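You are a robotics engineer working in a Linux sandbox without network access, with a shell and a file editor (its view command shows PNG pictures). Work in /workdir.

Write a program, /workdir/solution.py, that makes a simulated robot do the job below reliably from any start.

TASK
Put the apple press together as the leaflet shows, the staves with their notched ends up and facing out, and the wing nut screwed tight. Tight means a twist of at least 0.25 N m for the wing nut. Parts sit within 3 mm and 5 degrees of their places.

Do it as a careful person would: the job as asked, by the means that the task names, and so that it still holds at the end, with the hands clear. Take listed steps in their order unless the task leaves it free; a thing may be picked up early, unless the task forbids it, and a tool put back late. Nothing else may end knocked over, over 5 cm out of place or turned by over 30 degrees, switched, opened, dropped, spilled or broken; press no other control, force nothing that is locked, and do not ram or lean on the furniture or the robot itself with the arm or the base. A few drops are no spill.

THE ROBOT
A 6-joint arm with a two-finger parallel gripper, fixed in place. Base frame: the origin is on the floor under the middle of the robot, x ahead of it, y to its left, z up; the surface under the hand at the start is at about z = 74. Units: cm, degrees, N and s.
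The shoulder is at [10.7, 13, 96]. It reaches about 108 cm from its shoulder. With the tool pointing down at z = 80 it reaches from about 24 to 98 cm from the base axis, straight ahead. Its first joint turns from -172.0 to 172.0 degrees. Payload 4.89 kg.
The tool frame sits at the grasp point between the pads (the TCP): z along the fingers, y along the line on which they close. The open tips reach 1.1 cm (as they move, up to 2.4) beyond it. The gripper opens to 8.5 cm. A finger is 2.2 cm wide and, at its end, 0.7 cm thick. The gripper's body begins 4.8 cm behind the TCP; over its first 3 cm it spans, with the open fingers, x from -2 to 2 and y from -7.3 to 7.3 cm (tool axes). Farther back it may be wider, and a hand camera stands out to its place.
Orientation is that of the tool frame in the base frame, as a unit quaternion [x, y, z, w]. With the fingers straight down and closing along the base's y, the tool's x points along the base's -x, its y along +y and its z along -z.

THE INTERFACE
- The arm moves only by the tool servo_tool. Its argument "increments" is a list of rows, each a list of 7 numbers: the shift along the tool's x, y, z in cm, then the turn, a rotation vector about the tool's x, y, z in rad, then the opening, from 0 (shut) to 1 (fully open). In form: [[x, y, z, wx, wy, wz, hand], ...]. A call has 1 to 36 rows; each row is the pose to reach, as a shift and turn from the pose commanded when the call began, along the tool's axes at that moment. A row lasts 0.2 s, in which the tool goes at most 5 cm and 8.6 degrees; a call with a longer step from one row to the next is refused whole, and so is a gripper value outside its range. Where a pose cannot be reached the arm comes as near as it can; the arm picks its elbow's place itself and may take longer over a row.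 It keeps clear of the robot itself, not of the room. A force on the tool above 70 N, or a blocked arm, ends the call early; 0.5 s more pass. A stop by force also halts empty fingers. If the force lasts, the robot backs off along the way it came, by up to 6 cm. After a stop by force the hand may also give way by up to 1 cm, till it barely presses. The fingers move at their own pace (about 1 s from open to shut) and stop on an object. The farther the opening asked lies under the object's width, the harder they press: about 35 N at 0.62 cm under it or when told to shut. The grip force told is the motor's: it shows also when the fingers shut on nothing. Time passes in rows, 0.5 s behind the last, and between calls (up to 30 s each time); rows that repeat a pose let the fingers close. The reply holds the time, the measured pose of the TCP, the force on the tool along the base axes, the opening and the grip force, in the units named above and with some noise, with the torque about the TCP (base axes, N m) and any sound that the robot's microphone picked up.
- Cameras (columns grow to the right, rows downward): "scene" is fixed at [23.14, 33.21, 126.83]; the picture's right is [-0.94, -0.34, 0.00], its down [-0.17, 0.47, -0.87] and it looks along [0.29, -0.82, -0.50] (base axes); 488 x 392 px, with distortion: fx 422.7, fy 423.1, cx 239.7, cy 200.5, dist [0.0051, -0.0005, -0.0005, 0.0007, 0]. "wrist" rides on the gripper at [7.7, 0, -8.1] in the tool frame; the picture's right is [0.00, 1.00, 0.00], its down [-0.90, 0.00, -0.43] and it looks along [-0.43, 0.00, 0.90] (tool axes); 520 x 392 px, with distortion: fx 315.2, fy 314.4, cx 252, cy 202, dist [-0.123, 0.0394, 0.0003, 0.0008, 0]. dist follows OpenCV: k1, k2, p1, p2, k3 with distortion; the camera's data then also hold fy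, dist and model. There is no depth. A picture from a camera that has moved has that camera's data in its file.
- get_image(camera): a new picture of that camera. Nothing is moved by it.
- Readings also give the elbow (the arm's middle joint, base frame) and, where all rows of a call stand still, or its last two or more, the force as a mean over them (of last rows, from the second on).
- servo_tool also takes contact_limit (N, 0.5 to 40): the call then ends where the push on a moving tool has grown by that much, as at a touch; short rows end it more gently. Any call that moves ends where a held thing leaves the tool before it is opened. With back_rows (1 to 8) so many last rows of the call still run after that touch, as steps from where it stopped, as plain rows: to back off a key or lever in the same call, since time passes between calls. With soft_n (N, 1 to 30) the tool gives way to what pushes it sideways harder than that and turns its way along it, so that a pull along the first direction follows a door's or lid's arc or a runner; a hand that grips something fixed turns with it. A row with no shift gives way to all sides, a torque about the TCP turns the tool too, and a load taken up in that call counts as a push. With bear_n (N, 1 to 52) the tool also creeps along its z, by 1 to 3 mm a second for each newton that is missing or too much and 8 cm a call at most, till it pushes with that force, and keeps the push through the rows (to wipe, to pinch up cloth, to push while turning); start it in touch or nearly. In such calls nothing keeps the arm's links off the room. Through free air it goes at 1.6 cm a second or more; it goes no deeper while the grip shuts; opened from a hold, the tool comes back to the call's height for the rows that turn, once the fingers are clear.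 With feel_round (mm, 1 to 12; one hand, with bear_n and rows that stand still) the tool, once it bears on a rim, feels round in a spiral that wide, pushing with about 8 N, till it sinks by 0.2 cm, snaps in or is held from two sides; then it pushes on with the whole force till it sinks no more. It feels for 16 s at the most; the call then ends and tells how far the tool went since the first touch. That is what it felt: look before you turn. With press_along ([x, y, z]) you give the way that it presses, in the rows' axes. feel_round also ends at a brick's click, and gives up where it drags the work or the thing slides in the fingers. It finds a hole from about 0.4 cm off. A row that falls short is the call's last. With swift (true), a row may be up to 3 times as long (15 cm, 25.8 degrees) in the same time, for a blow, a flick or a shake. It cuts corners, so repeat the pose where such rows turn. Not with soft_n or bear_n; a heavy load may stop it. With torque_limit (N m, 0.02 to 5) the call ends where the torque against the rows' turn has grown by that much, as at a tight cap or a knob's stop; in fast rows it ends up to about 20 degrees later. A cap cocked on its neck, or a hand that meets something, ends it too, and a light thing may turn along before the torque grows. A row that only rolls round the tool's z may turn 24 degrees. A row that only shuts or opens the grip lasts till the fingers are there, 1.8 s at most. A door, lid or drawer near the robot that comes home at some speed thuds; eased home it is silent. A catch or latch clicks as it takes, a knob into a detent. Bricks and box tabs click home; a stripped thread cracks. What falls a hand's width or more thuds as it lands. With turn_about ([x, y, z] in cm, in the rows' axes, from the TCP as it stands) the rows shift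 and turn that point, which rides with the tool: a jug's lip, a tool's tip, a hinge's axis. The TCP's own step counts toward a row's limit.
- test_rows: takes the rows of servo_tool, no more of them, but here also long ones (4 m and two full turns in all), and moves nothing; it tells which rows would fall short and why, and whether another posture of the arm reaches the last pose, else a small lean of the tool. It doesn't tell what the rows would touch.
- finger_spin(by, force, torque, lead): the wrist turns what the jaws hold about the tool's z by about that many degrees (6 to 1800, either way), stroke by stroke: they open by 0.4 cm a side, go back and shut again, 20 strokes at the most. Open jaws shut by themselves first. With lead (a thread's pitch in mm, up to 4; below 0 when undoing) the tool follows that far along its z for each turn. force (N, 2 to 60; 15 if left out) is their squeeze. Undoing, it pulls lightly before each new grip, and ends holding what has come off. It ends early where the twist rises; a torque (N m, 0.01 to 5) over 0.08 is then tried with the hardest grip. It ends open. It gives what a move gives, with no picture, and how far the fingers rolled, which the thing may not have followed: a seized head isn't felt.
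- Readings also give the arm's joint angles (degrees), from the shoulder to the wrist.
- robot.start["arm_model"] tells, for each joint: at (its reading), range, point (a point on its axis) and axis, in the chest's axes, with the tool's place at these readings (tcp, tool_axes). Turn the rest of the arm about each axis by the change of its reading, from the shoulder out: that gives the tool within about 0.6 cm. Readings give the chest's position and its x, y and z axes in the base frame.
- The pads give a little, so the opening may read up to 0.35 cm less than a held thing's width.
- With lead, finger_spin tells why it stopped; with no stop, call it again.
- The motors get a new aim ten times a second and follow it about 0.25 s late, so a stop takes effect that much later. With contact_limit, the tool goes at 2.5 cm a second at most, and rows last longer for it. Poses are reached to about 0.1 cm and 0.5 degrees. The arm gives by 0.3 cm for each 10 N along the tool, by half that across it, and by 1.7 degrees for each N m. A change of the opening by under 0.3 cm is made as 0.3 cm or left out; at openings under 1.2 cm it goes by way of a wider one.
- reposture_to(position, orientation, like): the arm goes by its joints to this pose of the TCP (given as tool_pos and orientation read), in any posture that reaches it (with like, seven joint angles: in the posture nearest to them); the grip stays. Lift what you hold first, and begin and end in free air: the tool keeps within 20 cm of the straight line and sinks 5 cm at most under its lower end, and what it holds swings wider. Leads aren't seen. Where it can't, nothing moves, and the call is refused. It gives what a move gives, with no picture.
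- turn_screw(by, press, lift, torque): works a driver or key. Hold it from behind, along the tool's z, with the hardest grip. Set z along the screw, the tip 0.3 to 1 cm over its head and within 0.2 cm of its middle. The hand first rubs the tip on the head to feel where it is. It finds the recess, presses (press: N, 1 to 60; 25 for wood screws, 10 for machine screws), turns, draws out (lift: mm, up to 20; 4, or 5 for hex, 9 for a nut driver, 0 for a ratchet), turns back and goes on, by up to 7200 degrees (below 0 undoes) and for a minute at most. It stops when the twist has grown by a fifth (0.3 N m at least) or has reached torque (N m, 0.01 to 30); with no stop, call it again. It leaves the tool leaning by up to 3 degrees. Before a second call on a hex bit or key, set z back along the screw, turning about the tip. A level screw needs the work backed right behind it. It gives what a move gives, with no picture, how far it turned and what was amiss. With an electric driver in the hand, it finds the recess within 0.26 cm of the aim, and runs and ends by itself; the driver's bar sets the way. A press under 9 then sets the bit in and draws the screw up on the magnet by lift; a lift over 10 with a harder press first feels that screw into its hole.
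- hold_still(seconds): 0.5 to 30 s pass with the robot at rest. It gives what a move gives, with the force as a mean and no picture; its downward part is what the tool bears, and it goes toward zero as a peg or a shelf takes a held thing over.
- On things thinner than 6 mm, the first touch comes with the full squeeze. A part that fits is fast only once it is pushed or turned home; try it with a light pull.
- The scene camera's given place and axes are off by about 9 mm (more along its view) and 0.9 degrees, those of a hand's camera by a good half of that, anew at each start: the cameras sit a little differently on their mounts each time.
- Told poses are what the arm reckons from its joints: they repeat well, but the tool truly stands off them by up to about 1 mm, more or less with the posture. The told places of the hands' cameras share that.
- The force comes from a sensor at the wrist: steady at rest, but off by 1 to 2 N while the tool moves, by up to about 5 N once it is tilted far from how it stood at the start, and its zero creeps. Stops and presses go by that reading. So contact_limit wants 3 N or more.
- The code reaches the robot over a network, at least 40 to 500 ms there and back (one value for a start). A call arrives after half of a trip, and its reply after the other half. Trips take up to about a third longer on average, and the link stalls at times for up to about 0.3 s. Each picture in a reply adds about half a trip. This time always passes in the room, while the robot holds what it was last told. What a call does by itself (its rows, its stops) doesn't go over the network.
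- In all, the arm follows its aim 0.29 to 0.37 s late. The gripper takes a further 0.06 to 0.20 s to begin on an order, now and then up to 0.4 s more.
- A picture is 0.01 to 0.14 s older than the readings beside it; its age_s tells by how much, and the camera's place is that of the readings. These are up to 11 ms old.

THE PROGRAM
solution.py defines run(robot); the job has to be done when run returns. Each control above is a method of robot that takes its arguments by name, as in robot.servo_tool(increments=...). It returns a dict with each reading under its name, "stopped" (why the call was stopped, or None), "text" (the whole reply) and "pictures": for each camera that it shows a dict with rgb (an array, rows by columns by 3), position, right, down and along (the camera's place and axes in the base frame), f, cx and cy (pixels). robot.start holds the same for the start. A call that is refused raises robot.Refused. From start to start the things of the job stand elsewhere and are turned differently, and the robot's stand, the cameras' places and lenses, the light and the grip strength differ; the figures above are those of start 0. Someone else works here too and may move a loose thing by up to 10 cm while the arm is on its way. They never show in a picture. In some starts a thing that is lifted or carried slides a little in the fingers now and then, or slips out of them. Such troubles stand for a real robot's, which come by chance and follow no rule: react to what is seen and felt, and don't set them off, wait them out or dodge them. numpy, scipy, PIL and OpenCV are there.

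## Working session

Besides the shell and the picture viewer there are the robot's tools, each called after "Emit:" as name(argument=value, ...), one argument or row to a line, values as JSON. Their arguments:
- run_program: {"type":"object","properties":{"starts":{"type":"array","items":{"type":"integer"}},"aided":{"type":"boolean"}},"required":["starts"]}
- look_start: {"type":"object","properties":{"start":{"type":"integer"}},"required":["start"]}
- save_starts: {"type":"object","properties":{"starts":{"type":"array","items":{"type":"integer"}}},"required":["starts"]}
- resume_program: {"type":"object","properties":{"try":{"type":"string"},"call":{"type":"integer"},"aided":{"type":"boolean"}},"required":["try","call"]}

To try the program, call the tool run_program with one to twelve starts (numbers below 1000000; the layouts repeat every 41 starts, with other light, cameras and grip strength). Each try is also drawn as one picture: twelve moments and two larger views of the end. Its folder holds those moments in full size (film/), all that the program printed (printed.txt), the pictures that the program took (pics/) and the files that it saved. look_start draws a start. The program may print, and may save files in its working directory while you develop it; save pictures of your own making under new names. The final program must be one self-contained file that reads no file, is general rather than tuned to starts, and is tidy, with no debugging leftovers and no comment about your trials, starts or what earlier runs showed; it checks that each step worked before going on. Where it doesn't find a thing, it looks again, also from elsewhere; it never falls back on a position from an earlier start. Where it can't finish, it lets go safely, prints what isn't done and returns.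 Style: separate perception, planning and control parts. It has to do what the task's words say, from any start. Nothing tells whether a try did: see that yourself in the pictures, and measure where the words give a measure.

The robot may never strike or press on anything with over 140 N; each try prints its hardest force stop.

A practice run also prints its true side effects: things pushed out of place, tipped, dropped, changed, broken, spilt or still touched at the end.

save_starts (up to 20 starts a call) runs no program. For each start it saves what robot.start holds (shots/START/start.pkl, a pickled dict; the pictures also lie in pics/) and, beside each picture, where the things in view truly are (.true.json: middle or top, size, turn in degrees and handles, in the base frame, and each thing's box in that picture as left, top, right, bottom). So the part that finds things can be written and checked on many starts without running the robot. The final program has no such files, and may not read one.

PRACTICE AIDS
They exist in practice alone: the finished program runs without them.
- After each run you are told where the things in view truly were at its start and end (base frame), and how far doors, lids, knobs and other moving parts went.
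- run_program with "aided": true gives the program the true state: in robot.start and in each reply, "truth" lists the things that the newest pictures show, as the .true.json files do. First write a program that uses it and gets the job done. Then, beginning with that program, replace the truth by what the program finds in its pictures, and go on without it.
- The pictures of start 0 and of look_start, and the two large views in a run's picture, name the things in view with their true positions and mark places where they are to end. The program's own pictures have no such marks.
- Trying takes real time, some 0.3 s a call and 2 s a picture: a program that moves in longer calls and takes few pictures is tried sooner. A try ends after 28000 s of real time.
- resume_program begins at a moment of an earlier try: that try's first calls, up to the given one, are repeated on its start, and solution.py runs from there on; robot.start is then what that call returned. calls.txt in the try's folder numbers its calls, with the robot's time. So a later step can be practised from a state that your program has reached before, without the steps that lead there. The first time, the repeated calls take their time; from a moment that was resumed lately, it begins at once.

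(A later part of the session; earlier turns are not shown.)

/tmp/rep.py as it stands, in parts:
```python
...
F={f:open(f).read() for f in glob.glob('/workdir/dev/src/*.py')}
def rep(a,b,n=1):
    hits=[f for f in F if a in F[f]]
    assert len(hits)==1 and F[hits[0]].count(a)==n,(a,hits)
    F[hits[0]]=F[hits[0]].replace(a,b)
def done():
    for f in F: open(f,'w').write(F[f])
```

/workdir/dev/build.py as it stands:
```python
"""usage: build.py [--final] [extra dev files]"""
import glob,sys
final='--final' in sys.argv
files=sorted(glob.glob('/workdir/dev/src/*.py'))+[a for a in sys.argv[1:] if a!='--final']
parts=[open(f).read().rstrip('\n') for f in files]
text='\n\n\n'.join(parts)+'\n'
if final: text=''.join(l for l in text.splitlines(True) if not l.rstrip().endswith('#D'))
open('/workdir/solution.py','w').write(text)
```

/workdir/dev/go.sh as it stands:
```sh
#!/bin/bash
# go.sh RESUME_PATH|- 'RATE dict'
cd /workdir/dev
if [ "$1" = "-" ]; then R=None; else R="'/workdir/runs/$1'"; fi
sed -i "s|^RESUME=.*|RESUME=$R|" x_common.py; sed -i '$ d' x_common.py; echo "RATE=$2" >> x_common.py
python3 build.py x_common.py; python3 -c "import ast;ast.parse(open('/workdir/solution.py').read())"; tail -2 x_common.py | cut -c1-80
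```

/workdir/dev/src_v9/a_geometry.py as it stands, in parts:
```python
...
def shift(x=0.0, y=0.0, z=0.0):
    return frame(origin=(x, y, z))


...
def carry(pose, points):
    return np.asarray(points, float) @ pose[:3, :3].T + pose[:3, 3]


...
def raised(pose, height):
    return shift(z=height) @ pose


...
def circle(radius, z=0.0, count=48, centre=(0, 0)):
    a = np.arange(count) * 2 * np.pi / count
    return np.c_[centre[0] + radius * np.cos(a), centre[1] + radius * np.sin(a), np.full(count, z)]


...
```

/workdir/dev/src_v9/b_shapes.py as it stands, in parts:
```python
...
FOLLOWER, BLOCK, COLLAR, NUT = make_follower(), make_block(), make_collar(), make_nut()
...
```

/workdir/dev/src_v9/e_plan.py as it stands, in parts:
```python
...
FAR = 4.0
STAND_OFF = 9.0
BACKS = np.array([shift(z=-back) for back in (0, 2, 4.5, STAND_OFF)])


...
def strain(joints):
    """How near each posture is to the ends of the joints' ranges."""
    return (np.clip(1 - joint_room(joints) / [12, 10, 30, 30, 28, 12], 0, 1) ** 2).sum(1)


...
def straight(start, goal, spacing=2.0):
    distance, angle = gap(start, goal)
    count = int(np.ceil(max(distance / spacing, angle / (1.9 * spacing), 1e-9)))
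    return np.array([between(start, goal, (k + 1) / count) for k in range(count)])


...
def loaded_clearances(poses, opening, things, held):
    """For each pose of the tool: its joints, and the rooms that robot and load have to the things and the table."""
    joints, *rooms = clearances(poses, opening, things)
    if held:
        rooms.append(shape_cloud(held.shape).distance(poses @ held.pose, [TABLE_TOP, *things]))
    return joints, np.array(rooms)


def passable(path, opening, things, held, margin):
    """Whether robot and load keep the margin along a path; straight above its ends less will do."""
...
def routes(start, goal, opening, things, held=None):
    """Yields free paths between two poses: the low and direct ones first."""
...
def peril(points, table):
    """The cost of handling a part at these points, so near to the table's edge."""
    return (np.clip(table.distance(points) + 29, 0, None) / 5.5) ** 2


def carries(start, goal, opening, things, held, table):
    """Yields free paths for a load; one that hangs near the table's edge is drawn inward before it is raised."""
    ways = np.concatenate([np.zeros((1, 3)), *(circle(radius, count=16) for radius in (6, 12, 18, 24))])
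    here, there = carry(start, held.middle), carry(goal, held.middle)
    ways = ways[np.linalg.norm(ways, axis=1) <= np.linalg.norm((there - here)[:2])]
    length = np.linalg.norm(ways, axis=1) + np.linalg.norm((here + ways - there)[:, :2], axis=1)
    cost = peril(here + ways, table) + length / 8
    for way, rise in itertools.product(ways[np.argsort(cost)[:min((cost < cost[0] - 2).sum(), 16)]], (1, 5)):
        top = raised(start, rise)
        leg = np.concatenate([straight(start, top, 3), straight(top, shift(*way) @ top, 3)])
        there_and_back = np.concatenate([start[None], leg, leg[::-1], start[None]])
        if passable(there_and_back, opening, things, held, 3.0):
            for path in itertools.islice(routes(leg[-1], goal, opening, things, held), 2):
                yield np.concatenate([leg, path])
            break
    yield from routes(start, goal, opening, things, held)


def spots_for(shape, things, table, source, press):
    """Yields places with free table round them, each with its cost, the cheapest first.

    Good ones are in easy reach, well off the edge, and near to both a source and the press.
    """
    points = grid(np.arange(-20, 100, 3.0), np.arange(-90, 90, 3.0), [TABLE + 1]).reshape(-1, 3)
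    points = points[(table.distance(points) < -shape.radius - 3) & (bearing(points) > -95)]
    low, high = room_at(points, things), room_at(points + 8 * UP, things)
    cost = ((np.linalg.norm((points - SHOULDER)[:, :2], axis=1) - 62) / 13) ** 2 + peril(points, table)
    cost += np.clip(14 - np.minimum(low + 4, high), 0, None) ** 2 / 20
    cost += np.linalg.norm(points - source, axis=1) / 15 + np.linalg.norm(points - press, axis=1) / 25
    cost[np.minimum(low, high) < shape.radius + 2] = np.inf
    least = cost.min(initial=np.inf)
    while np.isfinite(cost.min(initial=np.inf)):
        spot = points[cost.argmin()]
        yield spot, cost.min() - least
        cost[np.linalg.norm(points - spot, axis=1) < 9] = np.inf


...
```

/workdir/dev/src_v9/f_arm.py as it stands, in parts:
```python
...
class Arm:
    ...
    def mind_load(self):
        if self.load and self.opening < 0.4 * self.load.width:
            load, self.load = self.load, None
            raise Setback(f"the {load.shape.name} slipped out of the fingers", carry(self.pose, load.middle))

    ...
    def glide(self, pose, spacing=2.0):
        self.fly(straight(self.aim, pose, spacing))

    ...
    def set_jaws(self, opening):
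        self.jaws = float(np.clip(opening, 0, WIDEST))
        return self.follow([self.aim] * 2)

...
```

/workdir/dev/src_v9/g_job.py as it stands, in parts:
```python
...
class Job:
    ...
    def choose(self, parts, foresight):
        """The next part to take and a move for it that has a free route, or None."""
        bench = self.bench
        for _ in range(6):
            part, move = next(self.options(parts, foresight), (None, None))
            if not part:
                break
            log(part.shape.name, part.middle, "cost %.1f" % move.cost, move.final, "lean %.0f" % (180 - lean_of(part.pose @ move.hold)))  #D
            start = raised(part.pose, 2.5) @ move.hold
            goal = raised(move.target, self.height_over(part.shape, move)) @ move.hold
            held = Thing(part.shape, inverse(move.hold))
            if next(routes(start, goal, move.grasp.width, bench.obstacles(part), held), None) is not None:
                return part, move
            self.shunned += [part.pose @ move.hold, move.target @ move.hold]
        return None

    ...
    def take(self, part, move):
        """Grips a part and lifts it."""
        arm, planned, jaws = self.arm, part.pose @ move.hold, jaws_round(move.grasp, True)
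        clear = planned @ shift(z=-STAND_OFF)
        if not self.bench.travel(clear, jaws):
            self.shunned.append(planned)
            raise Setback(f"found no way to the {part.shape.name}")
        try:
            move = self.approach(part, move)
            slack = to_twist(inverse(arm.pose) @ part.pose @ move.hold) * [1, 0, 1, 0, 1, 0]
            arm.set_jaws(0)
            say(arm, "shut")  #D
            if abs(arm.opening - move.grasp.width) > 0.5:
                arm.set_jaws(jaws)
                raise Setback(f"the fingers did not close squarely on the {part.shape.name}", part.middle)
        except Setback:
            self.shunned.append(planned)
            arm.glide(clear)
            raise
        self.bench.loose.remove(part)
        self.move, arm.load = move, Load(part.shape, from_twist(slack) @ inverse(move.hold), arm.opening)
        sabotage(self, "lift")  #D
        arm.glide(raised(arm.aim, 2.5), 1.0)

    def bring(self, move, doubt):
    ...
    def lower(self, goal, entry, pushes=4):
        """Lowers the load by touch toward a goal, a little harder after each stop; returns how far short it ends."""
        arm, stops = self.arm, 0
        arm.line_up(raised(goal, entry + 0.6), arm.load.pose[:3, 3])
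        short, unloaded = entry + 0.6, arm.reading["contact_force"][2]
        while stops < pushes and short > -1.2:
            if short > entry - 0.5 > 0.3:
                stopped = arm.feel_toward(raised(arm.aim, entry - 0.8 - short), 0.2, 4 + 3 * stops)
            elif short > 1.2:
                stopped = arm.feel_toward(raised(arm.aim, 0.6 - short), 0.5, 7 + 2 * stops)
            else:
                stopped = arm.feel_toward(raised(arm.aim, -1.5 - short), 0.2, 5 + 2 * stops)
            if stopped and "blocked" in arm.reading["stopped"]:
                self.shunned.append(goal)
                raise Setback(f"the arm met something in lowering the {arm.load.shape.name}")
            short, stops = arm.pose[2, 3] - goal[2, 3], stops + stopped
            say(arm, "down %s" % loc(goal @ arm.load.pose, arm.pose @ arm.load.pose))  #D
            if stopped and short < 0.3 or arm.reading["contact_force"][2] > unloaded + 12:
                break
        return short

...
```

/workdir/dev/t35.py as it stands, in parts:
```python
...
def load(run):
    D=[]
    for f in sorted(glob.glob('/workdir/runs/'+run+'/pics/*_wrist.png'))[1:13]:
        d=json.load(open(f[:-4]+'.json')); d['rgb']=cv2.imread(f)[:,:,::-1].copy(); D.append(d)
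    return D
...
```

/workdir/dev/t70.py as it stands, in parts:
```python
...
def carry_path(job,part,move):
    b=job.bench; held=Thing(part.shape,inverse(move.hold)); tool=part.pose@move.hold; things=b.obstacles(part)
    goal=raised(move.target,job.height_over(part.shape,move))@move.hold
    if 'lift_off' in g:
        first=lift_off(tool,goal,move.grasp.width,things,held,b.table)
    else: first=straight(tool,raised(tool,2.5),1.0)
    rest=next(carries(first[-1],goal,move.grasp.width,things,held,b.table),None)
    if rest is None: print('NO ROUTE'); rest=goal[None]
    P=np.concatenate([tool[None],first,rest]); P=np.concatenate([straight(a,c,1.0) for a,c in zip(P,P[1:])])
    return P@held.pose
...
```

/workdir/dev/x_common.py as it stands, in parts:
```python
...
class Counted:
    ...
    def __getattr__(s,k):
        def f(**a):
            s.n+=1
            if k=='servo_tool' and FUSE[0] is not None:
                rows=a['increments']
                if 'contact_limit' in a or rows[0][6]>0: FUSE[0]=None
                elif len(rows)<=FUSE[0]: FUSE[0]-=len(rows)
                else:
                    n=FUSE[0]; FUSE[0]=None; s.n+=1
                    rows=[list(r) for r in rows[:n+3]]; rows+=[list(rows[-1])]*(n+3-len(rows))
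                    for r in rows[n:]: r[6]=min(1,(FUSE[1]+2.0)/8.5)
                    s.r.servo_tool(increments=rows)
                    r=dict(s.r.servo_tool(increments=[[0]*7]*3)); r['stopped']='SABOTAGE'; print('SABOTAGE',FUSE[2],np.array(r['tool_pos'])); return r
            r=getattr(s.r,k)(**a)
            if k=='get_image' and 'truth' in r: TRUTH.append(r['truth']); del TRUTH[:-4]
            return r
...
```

```bash
cd /workdir/dev; pkill -f t70.py; python3 - <<'E'
exec(open('/tmp/rep.py').read())
s=F['/workdir/dev/src/e_plan.py']
a=s.index('def carries('); b=s.index('def spots_for(')
rep(s[a:b],'''def drawn_in(start, goal, opening, things, held, table):
    """The tool's path that draws a load inward from near the table's edge, as low as the things about it allow."""
    rays, path = circle(1, count=24)[:, None] * np.arange(0, 25, 1.5)[:, None], start[None]
    lengths = np.linalg.norm(rays, axis=2)
    for rise in (0, 0, 2.5, 6):
        top = raised(path[-1], start[2, 3] + rise - path[-1][2, 3])
        points = carry(top, held.middle) + rays
        onward = np.linalg.norm((points - carry(goal, held.middle))[..., :2], axis=2)
        cost = np.where(lengths <= onward[0, 0], peril(points, table) + (lengths + onward) / 8, np.inf)
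        enough = cost[0, 0] - 2
        if cost.min() > enough:
            break
        poses = np.array([shift(*way) @ top for way in rays.reshape(-1, 3)])
        joints, rooms = loaded_clearances(poses, opening, things, held)
        free = (rooms > np.minimum(SKIM - 0.2, rooms[:, :1] - 0.2 + 0.2 * lengths.ravel())).all(0)
        free = np.logical_and.accumulate((free & np.isfinite(joints[:, 0])).reshape(cost.shape), 1)
        cost = np.where(free, cost + strain(joints).reshape(cost.shape), np.inf)
        if cost.min() < enough:
            path = np.concatenate([path, straight(path[-1], top, 1.2), straight(top, poses[cost.argmin()], 1.2)])
    return path


def carries(start, goal, opening, things, held, table):
    """Yields free paths for a load, first those that keep it low until it is well inside the table's edge."""
    inward = drawn_in(start, goal, opening, things, held, table)
    if len(inward) > 1 and passable(inward, opening, things, held, SKIM - 0.5):
        for path in itertools.islice(routes(inward[-1], goal, opening, things, held), 2):
            yield np.concatenate([inward, path])
    yield from routes(start, goal, opening, things, held)


''')
rep('STAND_OFF = 9.0\n','STAND_OFF = 9.0\nSKIM = 1.5  # how far a part is lifted before it is moved sideways\n')
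rep('''        arm.glide(raised(arm.aim, 2.5), 1.0)
''','''        if part.shape is NUT:  # squeezed hard by its sloping wings, a nut that slips may shoot off like a pip
            arm.set_jaws(arm.opening - 0.45)
        arm.glide(raised(arm.aim, SKIM), 1.0)
''')
rep('''        arm, stops = self.arm, 0
''','''        arm, stops = self.arm, 0
        if arm.jaws:
            arm.set_jaws(0)
''')
rep('self.opening < 0.4 * self.load.width:','self.opening < max(0.4 * self.load.width, self.jaws + 0.2):')
rep('start = raised(part.pose, 2.5) @ move.hold','start = raised(part.pose, SKIM) @ move.hold')
done()
E
sed -i "s/else: first=straight(tool,raised(tool,2.5),1.0)/else: first=straight(tool,raised(tool,g.get('SKIM',2.5)),1.0)/" t70.py
export OMP_NUM_THREADS=1; time timeout 570 python3 t70.py 0 1 2 3 4 6 9 10 12 14 15 16 18
```

```text
1 sum 2.9  47s
0 sum 5.9 sta d4:2.3 51s
3 sum 7.7 sta d4:2.2 47s
2 sum 3.8  71s
4 sum 3.6  54s
6 sum 2.9  47s
9 sum 3.8  48s
10 sum 3.4  39s
12 sum 4.5  45s
14 sum 3.5  48s
16 sum 4.2  47s
15 sum 3.5  85s
18 sum 4.0 sta d2:2.6 62s
{'stave': (np.float64(3.59), 111), 'follower': (np.float64(0.0), 76), 'wing nut': (np.float64(0.54), 112), 'hoop': (np.float64(0.0), 136), 'strainer': (np.float64(0.0), 93), 'block': (np.float64(0.0), 111), 'collar': (np.float64(0.0), 133)}
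real	6m2.701s
user	11m23.908s
sys	0m1.090s
```

```bash
cd /workdir/dev; sed -i "s/if 'contact_limit' in a or rows\[0\]\[6\]>0: FUSE/if 'contact_limit' in a or rows[0][6]*8.5>FUSE[1]: FUSE/" x_common.py; ./go.sh - '{}'; cat rep2.py
```

```text
    if rng.random()<RATE.get(a.load.shape.name,RATE['*']): FUSE[:]=int(rng.integ
RATE={}
"""only the troubles of runs: rep2.py NNN [start]"""
import sys,glob,re
for d in sorted(glob.glob('/workdir/runs/%s_start%s'%(sys.argv[1],sys.argv[2] if len(sys.argv)>2 else '*')),key=lambda d:int(d.split('start')[1])):
    print('==',d.split('/')[-1],end=''); seen={}; t=0; busy=False
    for l in open((glob.glob(d+'/log.txt')+[d+'/printed.txt'])[0]):
        l=l.strip(); m=re.match(r'(\w[\w ]*) \[.*cost ([\d.inf]+) (\w+) lean (\d+)',l); n=re.search(r' t (\d+)',l); t=n[1] if n else t
        o=''
        if m:
            if busy or m[3]!='True': o=' <%s %s%s/%s>'%(m[1][:6],'' if m[3]=='True' else 'H',m[2],m[4])
        elif l.startswith('STATE'): busy=False; st=l.split()[1]
        elif l.startswith('SABO'): o='\n SAB z%.0f'%float(re.findall(r'[\d.]+',l)[-1])
        elif l.startswith('Setback'):
            busy=True; o=('' if 'slipped' in l else '\n')+' [%s@%s] '%(st if 'st' in dir() else '',t)+l[9:75].replace('slipped out of the fingers','OUT')
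            seen[l]=seen.get(l,0)+1
            if 'no way' in l and seen[l]>1: o='.'; busy=False
        elif l.startswith('hunt'):
            v=re.findall(r'-?\d+\.?\d*',l); o=' {%s %s z%.1f d%s%s}'%(l.split()[1][:6],v[0],float(v[3]),','.join('%.1f'%float(x) for x in v[4:7]).replace('-0.0','0').replace('0.0','0'),' FREE' if 'free' in l else '')
        elif l.startswith('found'): o=' '+l.split()[-1]
        elif l.startswith('seat') and l.split()[1]!='0': o=' seat%s:%s'%(l.split()[1],l.split()[3])
        elif l.startswith(('Not','The ','Trace','NOTE','Stopped')) or 'Error' in l: o='\n '+l[:120]
        print(o,end='')
    print()
```

Emit:
run_program(
  starts=[3003,8008,18,57,67,80,84,8],
  aided=true,
)

```text
start 3003: the program ran to its end; ended at 795 s after 431 calls; force stops 0; side effects: none; picture: runs/077_start3003/film.png
truly, at the start (base frame, cm): press base middle [22.6, -79.9, 84.0], turned -89.0 degrees; oak stave middle [55.6, -55.1, 79.5], turned 87.0 degrees; oak stave middle [64.1, -79.8, 79.5], turned -80.0 degrees; oak stave middle [43.9, -53.7, 79.5], turned -40.0 degrees; oak stave middle [56.3, -68.1, 79.5], turned -23.0 degrees; oak stave middle [35.6, -74.1, 79.5], turned -88.0 degrees; oak stave middle [49.9, -53.9, 79.5], turned 83.0 degrees; oak stave middle [57.2, -86.7, 79.5], turned -65.0 degrees; oak stave middle [44.6, -84.6, 79.5], turned 101.0 degrees; steel strainer middle [3.7, -81.1, 75.2], turned -83.0 degrees; iron hoop middle [-4.6, -58.0, 74.9], turned -93.0 degrees; beech follower middle [-12.1, -90.5, 78.6], turned 51.0 degrees; pressing block middle [33.4, -56.5, 75.2], turned -20.0 degrees; brass collar middle [45.4, -60.8, 74.6], turned -20.0 degrees; wing nut middle [63.0, -61.2, 75.2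], turned -58.0 degrees
truly, at the end (base frame, cm): press base middle [22.6, -79.9, 84.0], turned -89.0 degrees; oak stave middle [28.1, -84.1, 82.5], turned 46.0 degrees; oak stave middle [19.5, -84.2, 82.5], turned -45.0 degrees; oak stave middle [23.6, -73.8, 82.5], turned -180.0 degrees; oak stave middle [19.4, -75.6, 82.5], turned -135.0 degrees; oak stave middle [17.7, -79.9, 82.5], turned -89.0 degrees; oak stave middle [29.8, -79.8, 82.5], turned 91.0 degrees; oak stave middle [23.8, -85.9, 82.5], turned 0.0 degrees; oak stave middle [28.0, -75.5, 82.5], turned 136.0 degrees; iron hoop middle [23.7, -79.8, 86.5], turned 91.0 degrees; beech follower middle [23.8, -79.9, 84.0], turned 31.0 degrees; pressing block middle [23.7, -79.8, 89.8], turned 91.0 degrees; brass collar middle [23.7, -79.9, 91.6], turned -115.0 degrees; wing nut middle [23.7, -79.9, 93.9], turned 146.0 degrees; leaflet middle [20.8, -104.7, 87.3], turned 169.0 degrees
The press is put together; its wing nut is tight at 0.52 N m.

start 8008: the program ran to its end; ended at 851 s after 472 calls; force stops 0; side effects: none; picture: runs/077_start8008/film.png
truly, at the start (base frame, cm): press base middle [44.7, -62.6, 84.0], turned -53.0 degrees; oak stave middle [74.0, -26.0, 79.5], turned -108.0 degrees; oak stave middle [50.7, -36.7, 79.5], turned -162.0 degrees; oak stave middle [82.0, -44.0, 79.5], turned -110.0 degrees; oak stave middle [26.4, -58.0, 79.5], turned 20.0 degrees; oak stave middle [61.6, -30.4, 79.5], turned 163.0 degrees; oak stave middle [48.8, -44.3, 79.5], turned -145.0 degrees; oak stave middle [78.1, -52.9, 79.5], turned 50.0 degrees; oak stave middle [53.2, -27.1, 79.5], turned 130.0 degrees; steel strainer middle [36.8, -83.6, 75.2], turned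 8.0 degrees; iron hoop middle [14.6, -70.7, 74.9], turned 125.0 degrees; beech follower middle [23.1, -90.9, 78.6], turned 67.0 degrees; pressing block middle [39.3, -44.6, 75.2], turned -138.0 degrees; brass collar middle [38.6, -35.3, 74.6], turned 108.0 degrees; wing nut middle [62.7, -20.7, 75.2], turned 28.0 degrees; stave holder middle [62.2, -45.2, 75.3], turned -135.0 degrees
truly, at the end (base frame, cm): press base middle [44.7, -62.6, 84.0], turned -53.0 degrees; oak stave middle [44.8, -67.9, 82.5], turned -8.0 degrees; oak stave middle [39.6, -61.1, 82.5], turned -98.0 degrees; oak stave middle [40.8, -65.6, 82.5], turned -53.0 degrees; oak stave middle [41.9, -57.1, 82.5], turned -143.0 degrees; oak stave middle [50.5, -58.2, 82.5], turned 128.0 degrees; oak stave middle [51.7, -62.7, 82.5], turned 83.0 degrees; oak stave middle [49.3, -66.7, 82.5], turned 37.0 degrees; oak stave middle [46.4, -55.8, 82.5], turned 173.0 degrees; iron hoop middle [45.6, -61.8, 86.5], turned -52.0 degrees; beech follower middle [45.6, -61.8, 84.0], turned 8.0 degrees; pressing block middle [45.6, -61.9, 89.8], turned 128.0 degrees; brass collar middle [45.6, -61.8, 91.6], turned -67.0 degrees; wing nut middle [45.6, -61.9, 93.9], turned 162.0 degrees
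Setback: the collar slipped out of the fingers
The press is put together; its wing nut is tight at 0.50 N m.

start 18: the program ran to its end; ended at 912 s after 478 calls; force stops 0; side effects: none; picture: runs/077_start18/film.png
truly, at the start (base frame, cm): press base middle [69.0, -36.1, 84.0], turned 94.0 degrees; oak stave middle [49.1, 10.4, 79.5], turned -168.0 degrees; oak stave middle [58.2, 6.1, 79.5], turned -168.0 degrees; oak stave middle [39.5, -33.1, 79.5], turned 106.0 degrees; oak stave middle [54.1, -32.4, 79.5], turned 41.0 degrees; oak stave middle [79.0, -12.2, 79.5], turned 95.0 degrees; oak stave middle [57.4, -8.6, 79.5], turned -111.0 degrees; oak stave middle [49.1, -9.3, 79.5], turned -179.0 degrees; oak stave middle [43.5, -4.5, 79.5], turned 92.0 degrees; steel strainer middle [69.1, -55.0, 75.2], turned -73.0 degrees; iron hoop middle [48.1, -69.4, 74.9], turned 101.0 degrees; beech follower middle [77.1, -69.9, 78.6], turned -7.0 degrees; pressing block middle [50.4, -50.6, 75.2], turned 104.0 degrees; brass collar middle [48.5, 0.3, 74.6], turned -28.0 degrees; wing nut middle [76.7, -1.7, 75.2], turned 78.0 degrees; stave holder middle [66.0, -8.0, 75.3], turned -90.0 degrees
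truly, at the end (base frame, cm): press base middle [69.0, -36.1, 84.0], turned 94.0 degrees; oak stave middle [63.9, -40.7, 82.5], turned -41.0 degrees; oak stave middle [63.3, -32.1, 82.5], turned -131.0 degrees; oak stave middle [71.8, -31.6, 82.5], turned 139.0 degrees; oak stave middle [61.8, -36.5, 82.5], turned -86.0 degrees; oak stave middle [72.4, -40.2, 82.5], turned 48.0 degrees; oak stave middle [67.4, -30.1, 82.5], turned -177.0 degrees; oak stave middle [73.9, -35.7, 82.5], turned 94.0 degrees; oak stave middle [68.3, -42.2, 82.5], turned 3.0 degrees; iron hoop middle [67.9, -36.2, 86.5], turned -86.0 degrees; beech follower middle [67.8, -36.1, 84.0], turned -43.0 degrees; pressing block middle [67.8, -36.1, 89.8], turned -86.0 degrees; brass collar middle [67.9, -36.1, 91.6], turned 73.0 degrees; wing nut middle [67.9, -36.1, 93.9], turned -170.0 degrees
The press is put together; its wing nut is tight at 0.45 N m.

start 57: the program ran to its end; ended at 1209 s after 625 calls; force stops 0; side effects: none; picture: runs/077_start57/film.png
truly, at the start (base frame, cm): press base middle [46.2, 46.2, 84.0], turned -45.0 degrees; oak stave middle [26.2, 57.2, 79.5], turned -78.0 degrees; oak stave middle [40.7, 73.9, 79.5], turned 117.0 degrees; oak stave middle [20.1, 82.2, 79.5], turned 82.0 degrees; oak stave middle [21.7, 65.1, 79.5], turned 143.0 degrees; oak stave middle [46.0, 63.4, 79.5], turned -162.0 degrees; oak stave middle [34.1, 76.8, 79.5], turned -24.0 degrees; oak stave middle [62.2, 53.2, 79.5], turned -40.0 degrees; oak stave middle [15.6, 57.2, 79.5], turned -140.0 degrees; steel strainer middle [66.9, 42.3, 75.2], turned 47.0 degrees; iron hoop middle [63.7, 18.2, 74.9], turned -22.0 degrees; beech follower middle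 [78.2, 33.7, 78.6], turned -166.0 degrees; pressing block middle [32.3, 51.3, 75.2], turned -134.0 degrees; brass collar middle [22.2, 50.8, 74.6], turned -122.0 degrees; wing nut middle [7.1, 59.4, 75.2], turned -109.0 degrees; stave holder middle [31.1, 69.3, 75.3], turned -45.0 degrees
truly, at the end (base frame, cm): press base middle [46.2, 46.2, 84.0], turned -45.0 degrees; oak stave middle [47.0, 40.9, 82.5], turned 0.0 degrees; oak stave middle [51.3, 42.7, 82.5], turned 45.0 degrees; oak stave middle [47.0, 53.1, 82.5], turned 180.0 degrees; oak stave middle [42.7, 51.3, 82.5], turned -135.0 degrees; oak stave middle [40.9, 47.0, 82.5], turned -90.0 degrees; oak stave middle [42.7, 42.7, 82.5], turned -45.0 degrees; oak stave middle [53.1, 47.0, 82.5], turned 90.0 degrees; oak stave middle [51.3, 51.3, 82.5], turned 135.0 degrees; steel strainer middle [47.1, 47.0, 78.2], turned 75.0 degrees; iron hoop middle [47.1, 47.1, 86.5], turned -44.0 degrees; beech follower middle [47.1, 47.1, 84.0], turned -50.0 degrees; pressing block middle [47.0, 47.1, 89.8], turned 135.0 degrees; brass collar middle [47.0, 47.0, 91.6], turned -153.0 degrees; wing nut middle [47.0, 47.0, 93.9], turned -93.0 degrees
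Setback: the stave slipped out of the fingers
Setback: the stave is not where it was
Setback: the follower is not where it was
The press is put together; its wing nut is tight at 0.49 N m.

start 67: the program ran to its end; ended at 1347 s after 735 calls; force stops 0; side effects: none; picture: runs/077_start67/film.png
truly, at the start (base frame, cm): press base middle [65.3, -40.0, 84.0], turned -90.0 degrees; oak stave middle [61.8, -7.4, 79.5], turned 66.0 degrees; oak stave middle [53.5, -20.9, 79.5], turned -143.0 degrees; oak stave middle [56.7, -0.8, 79.5], turned 55.0 degrees; oak stave middle [49.8, -43.0, 79.5], turned -112.0 degrees; oak stave middle [46.3, -20.1, 79.5], turned 40.0 degrees; oak stave middle [78.2, 3.2, 79.5], turned 0.0 degrees; oak stave middle [81.7, -32.8, 79.5], turned -169.0 degrees; oak stave middle [83.2, -7.5, 79.5], turned -15.0 degrees; steel strainer middle [70.7, -57.9, 75.2], turned -175.0 degrees; iron hoop middle [52.5, -68.6, 74.9], turned 133.0 degrees; beech follower middle [90.0, -67.0, 78.6], turned 61.0 degrees; pressing block middle [60.0, -19.2, 75.2], turned -102.0 degrees; brass collar middle [47.3, -28.4, 74.6], turned 51.0 degrees; wing nut middle [50.0, -3.1, 75.2], turned -64.0 degrees; stave holder middle [71.0, -13.0, 75.3], turned -90.0 degrees
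truly, at the end (base frame, cm): press base middle [65.3, -40.0, 84.0], turned -90.0 degrees; oak stave middle [70.8, -35.7, 82.5], turned 135.0 degrees; oak stave middle [62.2, -44.3, 82.5], turned -45.0 degrees; oak stave middle [72.6, -40.0, 82.5], turned 91.0 degrees; oak stave middle [66.5, -33.9, 82.5], turned -180.0 degrees; oak stave middle [62.2, -35.7, 82.5], turned -135.0 degrees; oak stave middle [66.5, -46.1, 82.5], turned 0.0 degrees; oak stave middle [70.8, -44.3, 82.5], turned 45.0 degrees; oak stave middle [60.4, -40.0, 82.5], turned -90.0 degrees; steel strainer middle [66.5, -40.0, 78.2], turned 165.0 degrees; iron hoop middle [66.5, -40.0, 86.5], turned -90.0 degrees; beech follower middle [87.9, -72.3, 78.6], turned 61.0 degrees; pressing block middle [60.0, -19.2, 75.2], turned -102.0 degrees; brass collar middle [47.3, -28.4, 74.6], turned 51.0 degrees; wing nut middle [50.0, -3.1, 75.2], turned -64.0 degrees
Setback: the stave slipped out of the fingers
Setback: the stave is not in the fingers as it was taken
Setback: the stave is not where it was
Setback: found no way to carry the follower
Setback: the follower is not where it was
Setback: found no way to move the follower
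Setback: found no way to move the follower
Setback: found no way to move the follower
Setback: found no way to move the follower
Setback: found no way to move the follower
Setback: found no way to move the follower
Setback: found no way to move the follower
Setback: found no way to move the follower
Setback: found no way to move the follower
Setback: found no way to move the follower
Setback: found no way to move the follower
Setback: found no way to move the follower
Setback: found no way to move the follower
Setback: found no way to move the follower
Setback: found no way to move the follower
Setback: found no way to move the follower
Setback: found no way to move the follower
Setback: found no way to move the follower
Stopped: the follower could not be mounted
Traceback (most recent call last):
  File "solution.py", line 2481, in run
    stage()
    ~~~~~^^
  File "solution.py", line 2455, in assemble
    raise Setback(f"the {shape.name} could not be mounted")
<run_path>.Setback: the follower could not be mounted
Not mounted: follower, block, collar, wing nut.

start 80: the program ran to its end; ended at 969 s after 491 calls; force stops 0; side effects: none; picture: runs/077_start80/film.png
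truly, at the start (base frame, cm): press base middle [25.1, -73.6, 84.0], turned 134.0 degrees; oak stave middle [28.1, -56.2, 79.5], turned 106.0 degrees; oak stave middle [38.7, -23.2, 79.5], turned 2.0 degrees; oak stave middle [29.3, -41.9, 79.5], turned 97.0 degrees; oak stave middle [31.0, -36.1, 79.5], turned -175.0 degrees; oak stave middle [62.8, -34.8, 79.5], turned 12.0 degrees; oak stave middle [17.3, -59.1, 79.5], turned 119.0 degrees; oak stave middle [28.9, -49.3, 79.5], turned -117.0 degrees; oak stave middle [47.7, -59.6, 79.5], turned -117.0 degrees; steel strainer middle [8.2, -83.4, 75.2], turned 172.0 degrees; iron hoop middle [-3.1, -67.3, 74.9], turned 57.0 degrees; beech follower middle [-9.6, -94.7, 78.6], turned 163.0 degrees; pressing block middle [12.3, -52.2, 75.2], turned 36.0 degrees; brass collar middle [38.5, -38.4, 74.6], turned -6.0 degrees; wing nut middle [37.5, -63.2, 75.2], turned 124.0 degrees; stave holder middle [44.6, -48.8, 75.3], turned -135.0 degrees
truly, at the end (base frame, cm): press base middle [25.1, -73.6, 84.0], turned 134.0 degrees; oak stave middle [20.1, -70.0, 82.5], turned -136.0 degrees; oak stave middle [30.4, -74.5, 82.5], turned 90.0 degrees; oak stave middle [19.9, -78.6, 82.5], turned -46.0 degrees; oak stave middle [18.2, -74.3, 82.5], turned -91.0 degrees; oak stave middle [24.4, -68.3, 82.5], turned 179.0 degrees; oak stave middle [28.5, -78.7, 82.5], turned 44.0 degrees; oak stave middle [28.7, -70.1, 82.5], turned 134.0 degrees; oak stave middle [24.2, -80.4, 82.5], turned -1.0 degrees; iron hoop middle [24.3, -74.4, 86.5], turned 134.0 degrees; beech follower middle [24.3, -74.3, 84.0], turned -63.0 degrees; pressing block middle [24.2, -74.3, 89.8], turned 134.0 degrees; brass collar middle [24.3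, -74.4, 91.6], turned -3.0 degrees; wing nut middle [24.3, -74.4, 93.9], turned 138.0 degrees
Setback: the block is not where it was
The press is put together; its wing nut is tight at 0.48 N m.

start 84: the program ran to its end; ended at 1026 s after 496 calls; force stops 0; side effects: none; picture: runs/077_start84/film.png
truly, at the start (base frame, cm): press base middle [81.6, -3.3, 84.0], turned -45.0 degrees; oak stave middle [83.2, 30.9, 79.5], turned 170.0 degrees; oak stave middle [71.7, 28.4, 79.5], turned -56.0 degrees; oak stave middle [64.9, 2.2, 79.5], turned -59.0 degrees; oak stave middle [88.8, 13.1, 79.5], turned 88.0 degrees; oak stave middle [44.3, 29.3, 79.5], turned 28.0 degrees; oak stave middle [52.5, -2.5, 79.5], turned -149.0 degrees; oak stave middle [44.6, 9.2, 79.5], turned 178.0 degrees; oak stave middle [49.6, 30.8, 79.5], turned 124.0 degrees; steel strainer middle [71.6, -18.6, 75.2], turned -152.0 degrees; iron hoop middle [94.0, -25.8, 74.9], turned 91.0 degrees; beech follower middle [105.2, -10.2, 78.6], turned -131.0 degrees; pressing block middle [58.7, 10.5, 75.2], turned -105.0 degrees; brass collar middle [65.4, 41.4, 74.6], turned -15.0 degrees; wing nut middle [60.8, -5.3, 75.2], turned 82.0 degrees; stave holder middle [66.5, 19.8, 75.3], turned -45.0 degrees
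truly, at the end (base frame, cm): press base middle [81.6, -3.3, 84.0], turned -45.0 degrees; oak stave middle [86.7, 1.9, 82.5], turned 135.0 degrees; oak stave middle [78.1, 1.8, 82.5], turned -135.0 degrees; oak stave middle [78.1, -6.7, 82.5], turned -45.0 degrees; oak stave middle [76.3, -2.4, 82.5], turned -90.0 degrees; oak stave middle [82.4, -8.5, 82.5], turned 0.0 degrees; oak stave middle [86.7, -6.7, 82.5], turned 45.0 degrees; oak stave middle [82.4, 3.6, 82.5], turned 180.0 degrees; oak stave middle [88.4, -2.4, 82.5], turned 90.0 degrees; steel strainer middle [82.3, -2.4, 78.2], turned -120.0 degrees; iron hoop middle [82.4, -2.5, 86.5], turned 135.0 degrees; beech follower middle [82.4, -2.4, 84.0], turned -102.0 degrees; pressing block middle [82.3, -2.5, 89.8], turned 135.0 degrees; brass collar middle [82.3, -2.4, 91.6], turned 143.0 degrees; wing nut middle [82.4, -2.4, 93.9], turned 42.0 degrees
The press is put together; its wing nut is tight at 0.44 N m.

start 8: the program ran to its end; ended at 962 s after 556 calls; force stops 0; side effects: none; picture: runs/077_start8/film.png
truly, at the start (base frame, cm): press base middle [51.2, -44.1, 84.0], turned -90.0 degrees; oak stave middle [43.4, -11.1, 79.5], turned -109.0 degrees; oak stave middle [48.8, -16.7, 79.5], turned -21.0 degrees; oak stave middle [47.6, -0.3, 79.5], turned -61.0 degrees; oak stave middle [65.0, -1.0, 79.5], turned 13.0 degrees; oak stave middle [46.2, -26.6, 79.5], turned 82.0 degrees; oak stave middle [53.8, 3.2, 79.5], turned -78.0 degrees; oak stave middle [69.6, -30.5, 79.5], turned -70.0 degrees; oak stave middle [39.7, -3.5, 79.5], turned 132.0 degrees; steel strainer middle [59.1, -62.7, 75.2], turned 145.0 degrees; iron hoop middle [37.9, -69.6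, 74.9], turned 92.0 degrees; beech follower middle [53.2, -76.5, 78.6], turned 98.0 degrees; pressing block middle [34.0, -39.7, 75.2], turned -159.0 degrees; brass collar middle [32.5, -17.7, 74.6], turned 126.0 degrees; wing nut middle [37.9, -30.1, 75.2], turned 87.0 degrees
truly, at the end (base frame, cm): press base middle [51.2, -44.1, 84.0], turned -90.0 degrees; oak stave middle [56.6, -48.4, 82.5], turned 45.0 degrees; oak stave middle [48.1, -39.8, 82.5], turned -135.0 degrees; oak stave middle [52.3, -38.0, 82.5], turned -180.0 degrees; oak stave middle [52.3, -50.1, 82.5], turned -1.0 degrees; oak stave middle [48.0, -48.3, 82.5], turned -45.0 degrees; oak stave middle [46.2, -44.0, 82.5], turned -91.0 degrees; oak stave middle [58.4, -44.1, 82.5], turned 90.0 degrees; oak stave middle [56.6, -39.8, 82.5], turned 135.0 degrees; iron hoop middle [52.3, -44.1, 86.5], turned -91.0 degrees; beech follower middle [52.3, -44.1, 84.0], turned 166.0 degrees; pressing block middle [52.4, -44.0, 89.8], turned 90.0 degrees; brass collar middle [52.4, -44.0, 91.6], turned 9.0 degrees; wing nut middle [52.3, -44.1, 93.9], turned 175.0 degrees
Setback: the collar slipped out of the fingers
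The press is put together; its wing nut is tight at 0.50 N m.
```

```bash
cd /workdir; python3 dev/rep2.py 077 | cut -c1-400; grep -n -A32 '^follower' runs/077_start67/log.txt | head -70 | cut -c1-330; grep -n -B12 -A3 'not in the fingers' runs/077_start67/log.txt | cut -c1-200
```

```text
== 077_start8 seat1:1.73 seat2:1.79 seat3:1.58 seat4:1.76 seat5:1.74 seat6:-0.05 [366@608] the collar OUT {collar 1.22 z74.6 d0,0,1.0} 0.04 <collar 2.8/12> <wing n H7.2/30> {wing 1.25 z75.2 d0,1.0,0} 0.07 <wing n H3.0/45>
 The press is put together; its wing nut is tight at 0.50 N m.
== 077_start18 <wing n H6.3/30> {wing 1.23 z75.2 d0,1.0,0} 0.13 <wing n H3.0/45>
 The press is put together; its wing nut is tight at 0.45 N m.
== 077_start57 [84@187] the stave OUT {stave 1.07 z75.5 d-0.8,0.7,0 FREE} {stave 1.09 z75.5 d-0.8,0.7,0 FREE} 0.10
 NOTE cut off stave <stave 0.5/40>
 NOTE cut off stave
 [165@349] the stave is not where it was {stave 1.14 z79.5 d0,0,1.0} 0.12
 NOTE cut off stave <stave 0.5/40>
 NOTE cut off stave
 NOTE cut off stave
 NOTE cut off stave
 NOTE cut off stave
 NOTE cut off stave <block H4.3/12>
 NOTE cut off stave
 NOTE nudge stave [32.44 59.05 75.52] [-9.53  5.5   0.  ] [ 0.22  0.13 -0.97] {stave 1.10 z74.7 d-1.0,0,0} {stave 1.07 z74.7 d-1.0,0,0} 0.10 <stave H9.8/35>
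 [427@831] the follower is not where it was {follow 1.28 z78.5 d0,0,1.0} 0.06 <follow 1.2/28> <wing n H3.0/45>
 The press is put together; its wing nut is tight at 0.49 N m.
== 077_start67 [182@349] the stave OUT {stave 1.26 z74.7 d1.0,0,0} {stave 1.26 z74.7 d1.0,0,0} 0.16 <stave 1.7/24> <stave H9.5/22> {stave 1.27 z74.7 d1.0,0,0} {stave 1.27 z74.7 d1.0,0,0} 0.09 <stave H5.0/45>
 [272@688] the stave is not in the fingers as it was taken <stave 1.7/24>
 [272@711] the stave is not where it was {stave 1.23 z74.7 d-1.0,0,0} {stave 1.21 z74.7 d-1.0,0,0} 0.16 <stave H6.8/35> <stave 1.9/24>
 NOTE eased [[-47.    88.52   3.88 136.14  84.95  -5.18]]
 [463@916] found no way to carry the follower
 NOTE eased [[nan nan nan nan nan nan]] {follow 1.31 z78.5 d0,0,1.0} 0.22 <follow 3.3/44>
 [463@918] the follower is not where it was {follow 1.30 z78.5 d0,0,1.0} 0.23
 NOTE cut off follower
 [463@956] found no way to move the follower.................
 Stopped: the follower could not be mounted
 Not mounted: follower, block, collar, wing nut.
== 077_start80 <stave H4.9/16>
 [320@622] the block is not where it was {block 1.27 z75.2 d0,0,1.0} 0.19 <block 0.6/0> <wing n H5.2/38>
 The press is put together; its wing nut is tight at 0.48 N m.
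== 077_start84 <wing n H6.7/30> {wing 1.26 z75.2 d0,-1.0,0} {wing 1.27 z75.2 d0,-1.0,0} 0.05 <wing n H3.0/45>
 The press is put together; its wing nut is tight at 0.44 N m.
== 077_start3003 <wing n H3.3/38>
 The press is put together; its wing nut is tight at 0.52 N m.
== 077_start8008 [317@567] the collar OUT {collar 1.26 z74.6 d0,0,1.0} 0.15 <collar 2.6/0> <wing n H3.0/45>
 The press is put together; its wing nut is tight at 0.50 N m.
212:follower [ 89.81 -67.04  78.55] cost 3.7 True lean 44
213-  confirm 0.91 [ 0.12 -0.11  0.   -0.    0.    2.99]
214-  confirm 0.79 [ 0.   -0.    0.   -0.01 -0.    1.12]
215-   shut t 916.1  [-0.6, 0.9, 0.6] 3.01 
216-NOTE eased [[-47.    88.52   3.88 136.14  84.95  -5.18]]
217-Setback: found no way to carry the follower
218-   at [ 89.18 -66.4   85.63] t 918.8  [-0.3, 0.6, -0.1] 3.01 
219-NOTE eased [[nan nan nan nan nan nan]]
220-  hunt follower 1.31 [ 89.71 -66.91  78.55] down [-0. -0.  1.]  0.98 0.98 0.45
221-  found follower off 0.22
222:follower [ 89.71 -66.91  78.55] cost 3.3 True lean 44
223-  confirm 0.90 [ 0.09 -0.04  0.   -0.   -0.    0.21]
224-  confirm 0.01 [-0.    0.    0.   -0.   -0.    0.75]
225-Setback: the follower is not where it was
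226-   at [ 83.79 -63.1   89.89] t 956.5  [-1.0, 0.2, 0.7] 5.39 
227-  hunt follower 1.30 [ 87.69 -72.38  78.55] down [-0.  0.  1.]  0.98 0.98 0.46
228-  found follower off 0.23
229-NOTE cut off follower
230-Setback: found no way to move the follower
231-   at [ 74.36 -54.63 101.69] t 978.5  [-1.3, 0.8, 0.9] 0.0 
232-    support follower 1.00 of 543
233-Setback: found no way to move the follower
234-   at [ 72.9  -59.29 101.67] t 998.9  [-1.2, 1.4, 0.7] 0.0 
235-    support follower 0.99 of 544
236-Setback: found no way to move the follower
237-   at [ 72.91 -59.29 101.67] t 1019.5  [-1.1, 1.3, 1.6] 0.0 
238-    support follower 1.00 of 543
239-Setback: found no way to move the follower
240-   at [ 72.89 -59.24 101.63] t 1039.9  [-1.0, 1.3, 1.2] 0.0 
241-    support follower 0.99 of 543
242-Setback: found no way to move the follower
243-   at [ 72.9  -59.29 101.67] t 1059.9  [-1.4, 1.6, 0.9] 0.0 
244-    support follower 1.00 of 543
245-Setback: found no way to move the follower
246-   at [ 72.89 -59.27 101.65] t 1080.7  [-1.2, 0.9, 1.1] 0.0 
247-    support follower 0.99 of 544
248-Setback: found no way to move the follower
249-   at [ 72.88 -59.2  101.68] t 1101.1  [-0.8, 1.1, 1.1] 0.0 
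250-    support follower 1.00 of 543
251-Setback: found no way to move the follower
252-   at [ 72.9  -59.28 101.67] t 1122.1  [-0.8, 0.7, 1.1] 0.0 
253-    support follower 0.99 of 543
254-Setback: found no way to move the follower
150-    support stave 0.88 of 164
151-  confirm 1.00 [ 0.01 -0.   -0.   -0.    0.   -0.05]
152-    support stave 0.74 of 205
153-  confirm 1.00 [ 0.01  0.   -0.   -0.    0.   -0.06]
154-   shut t 655.4  [0.9, 1.4, 0.7] 3.81 
155-  held 0.48 0.38 0.68 [-0.28  0.    0.02  0.    1.61  0.03]
156-   down [ 0.01 -0.06  0.02 -0.15 -0.04  0.01] t 671.1 STOP [-0.6, 0.8, 1.5] 3.81 
157-stave [85.  -9.  79.5] cost 1.7 True lean 24
158-  confirm 0.93 [-0.22  0.13 -0.   -0.   -0.    0.73]
159-  confirm 0.94 [-0.01 -0.01 -0.   -0.   -0.    0.  ]
160-   shut t 688.4  [-0.1, 1.0, 1.4] 1.01 
161-  held 0.03 0.06 -0.06 [ 0.    0.   -1.56 -0.    0.    0.  ]
162:Setback: the stave is not in the fingers as it was taken
163-   at [ 61.85 -43.91 100.96] t 696.2  [-0.8, 0.3, 0.6] 0.77 
164-  held 0.10 0.01 -0.04 [ 0. -0.  0. -0.  0.  0.]
165-   down [ 0.01  0.    0.02 -0.12 -0.03  0.08] t 711.1 STOP [-0.1, 0.5, 1.5] 0.77 
```

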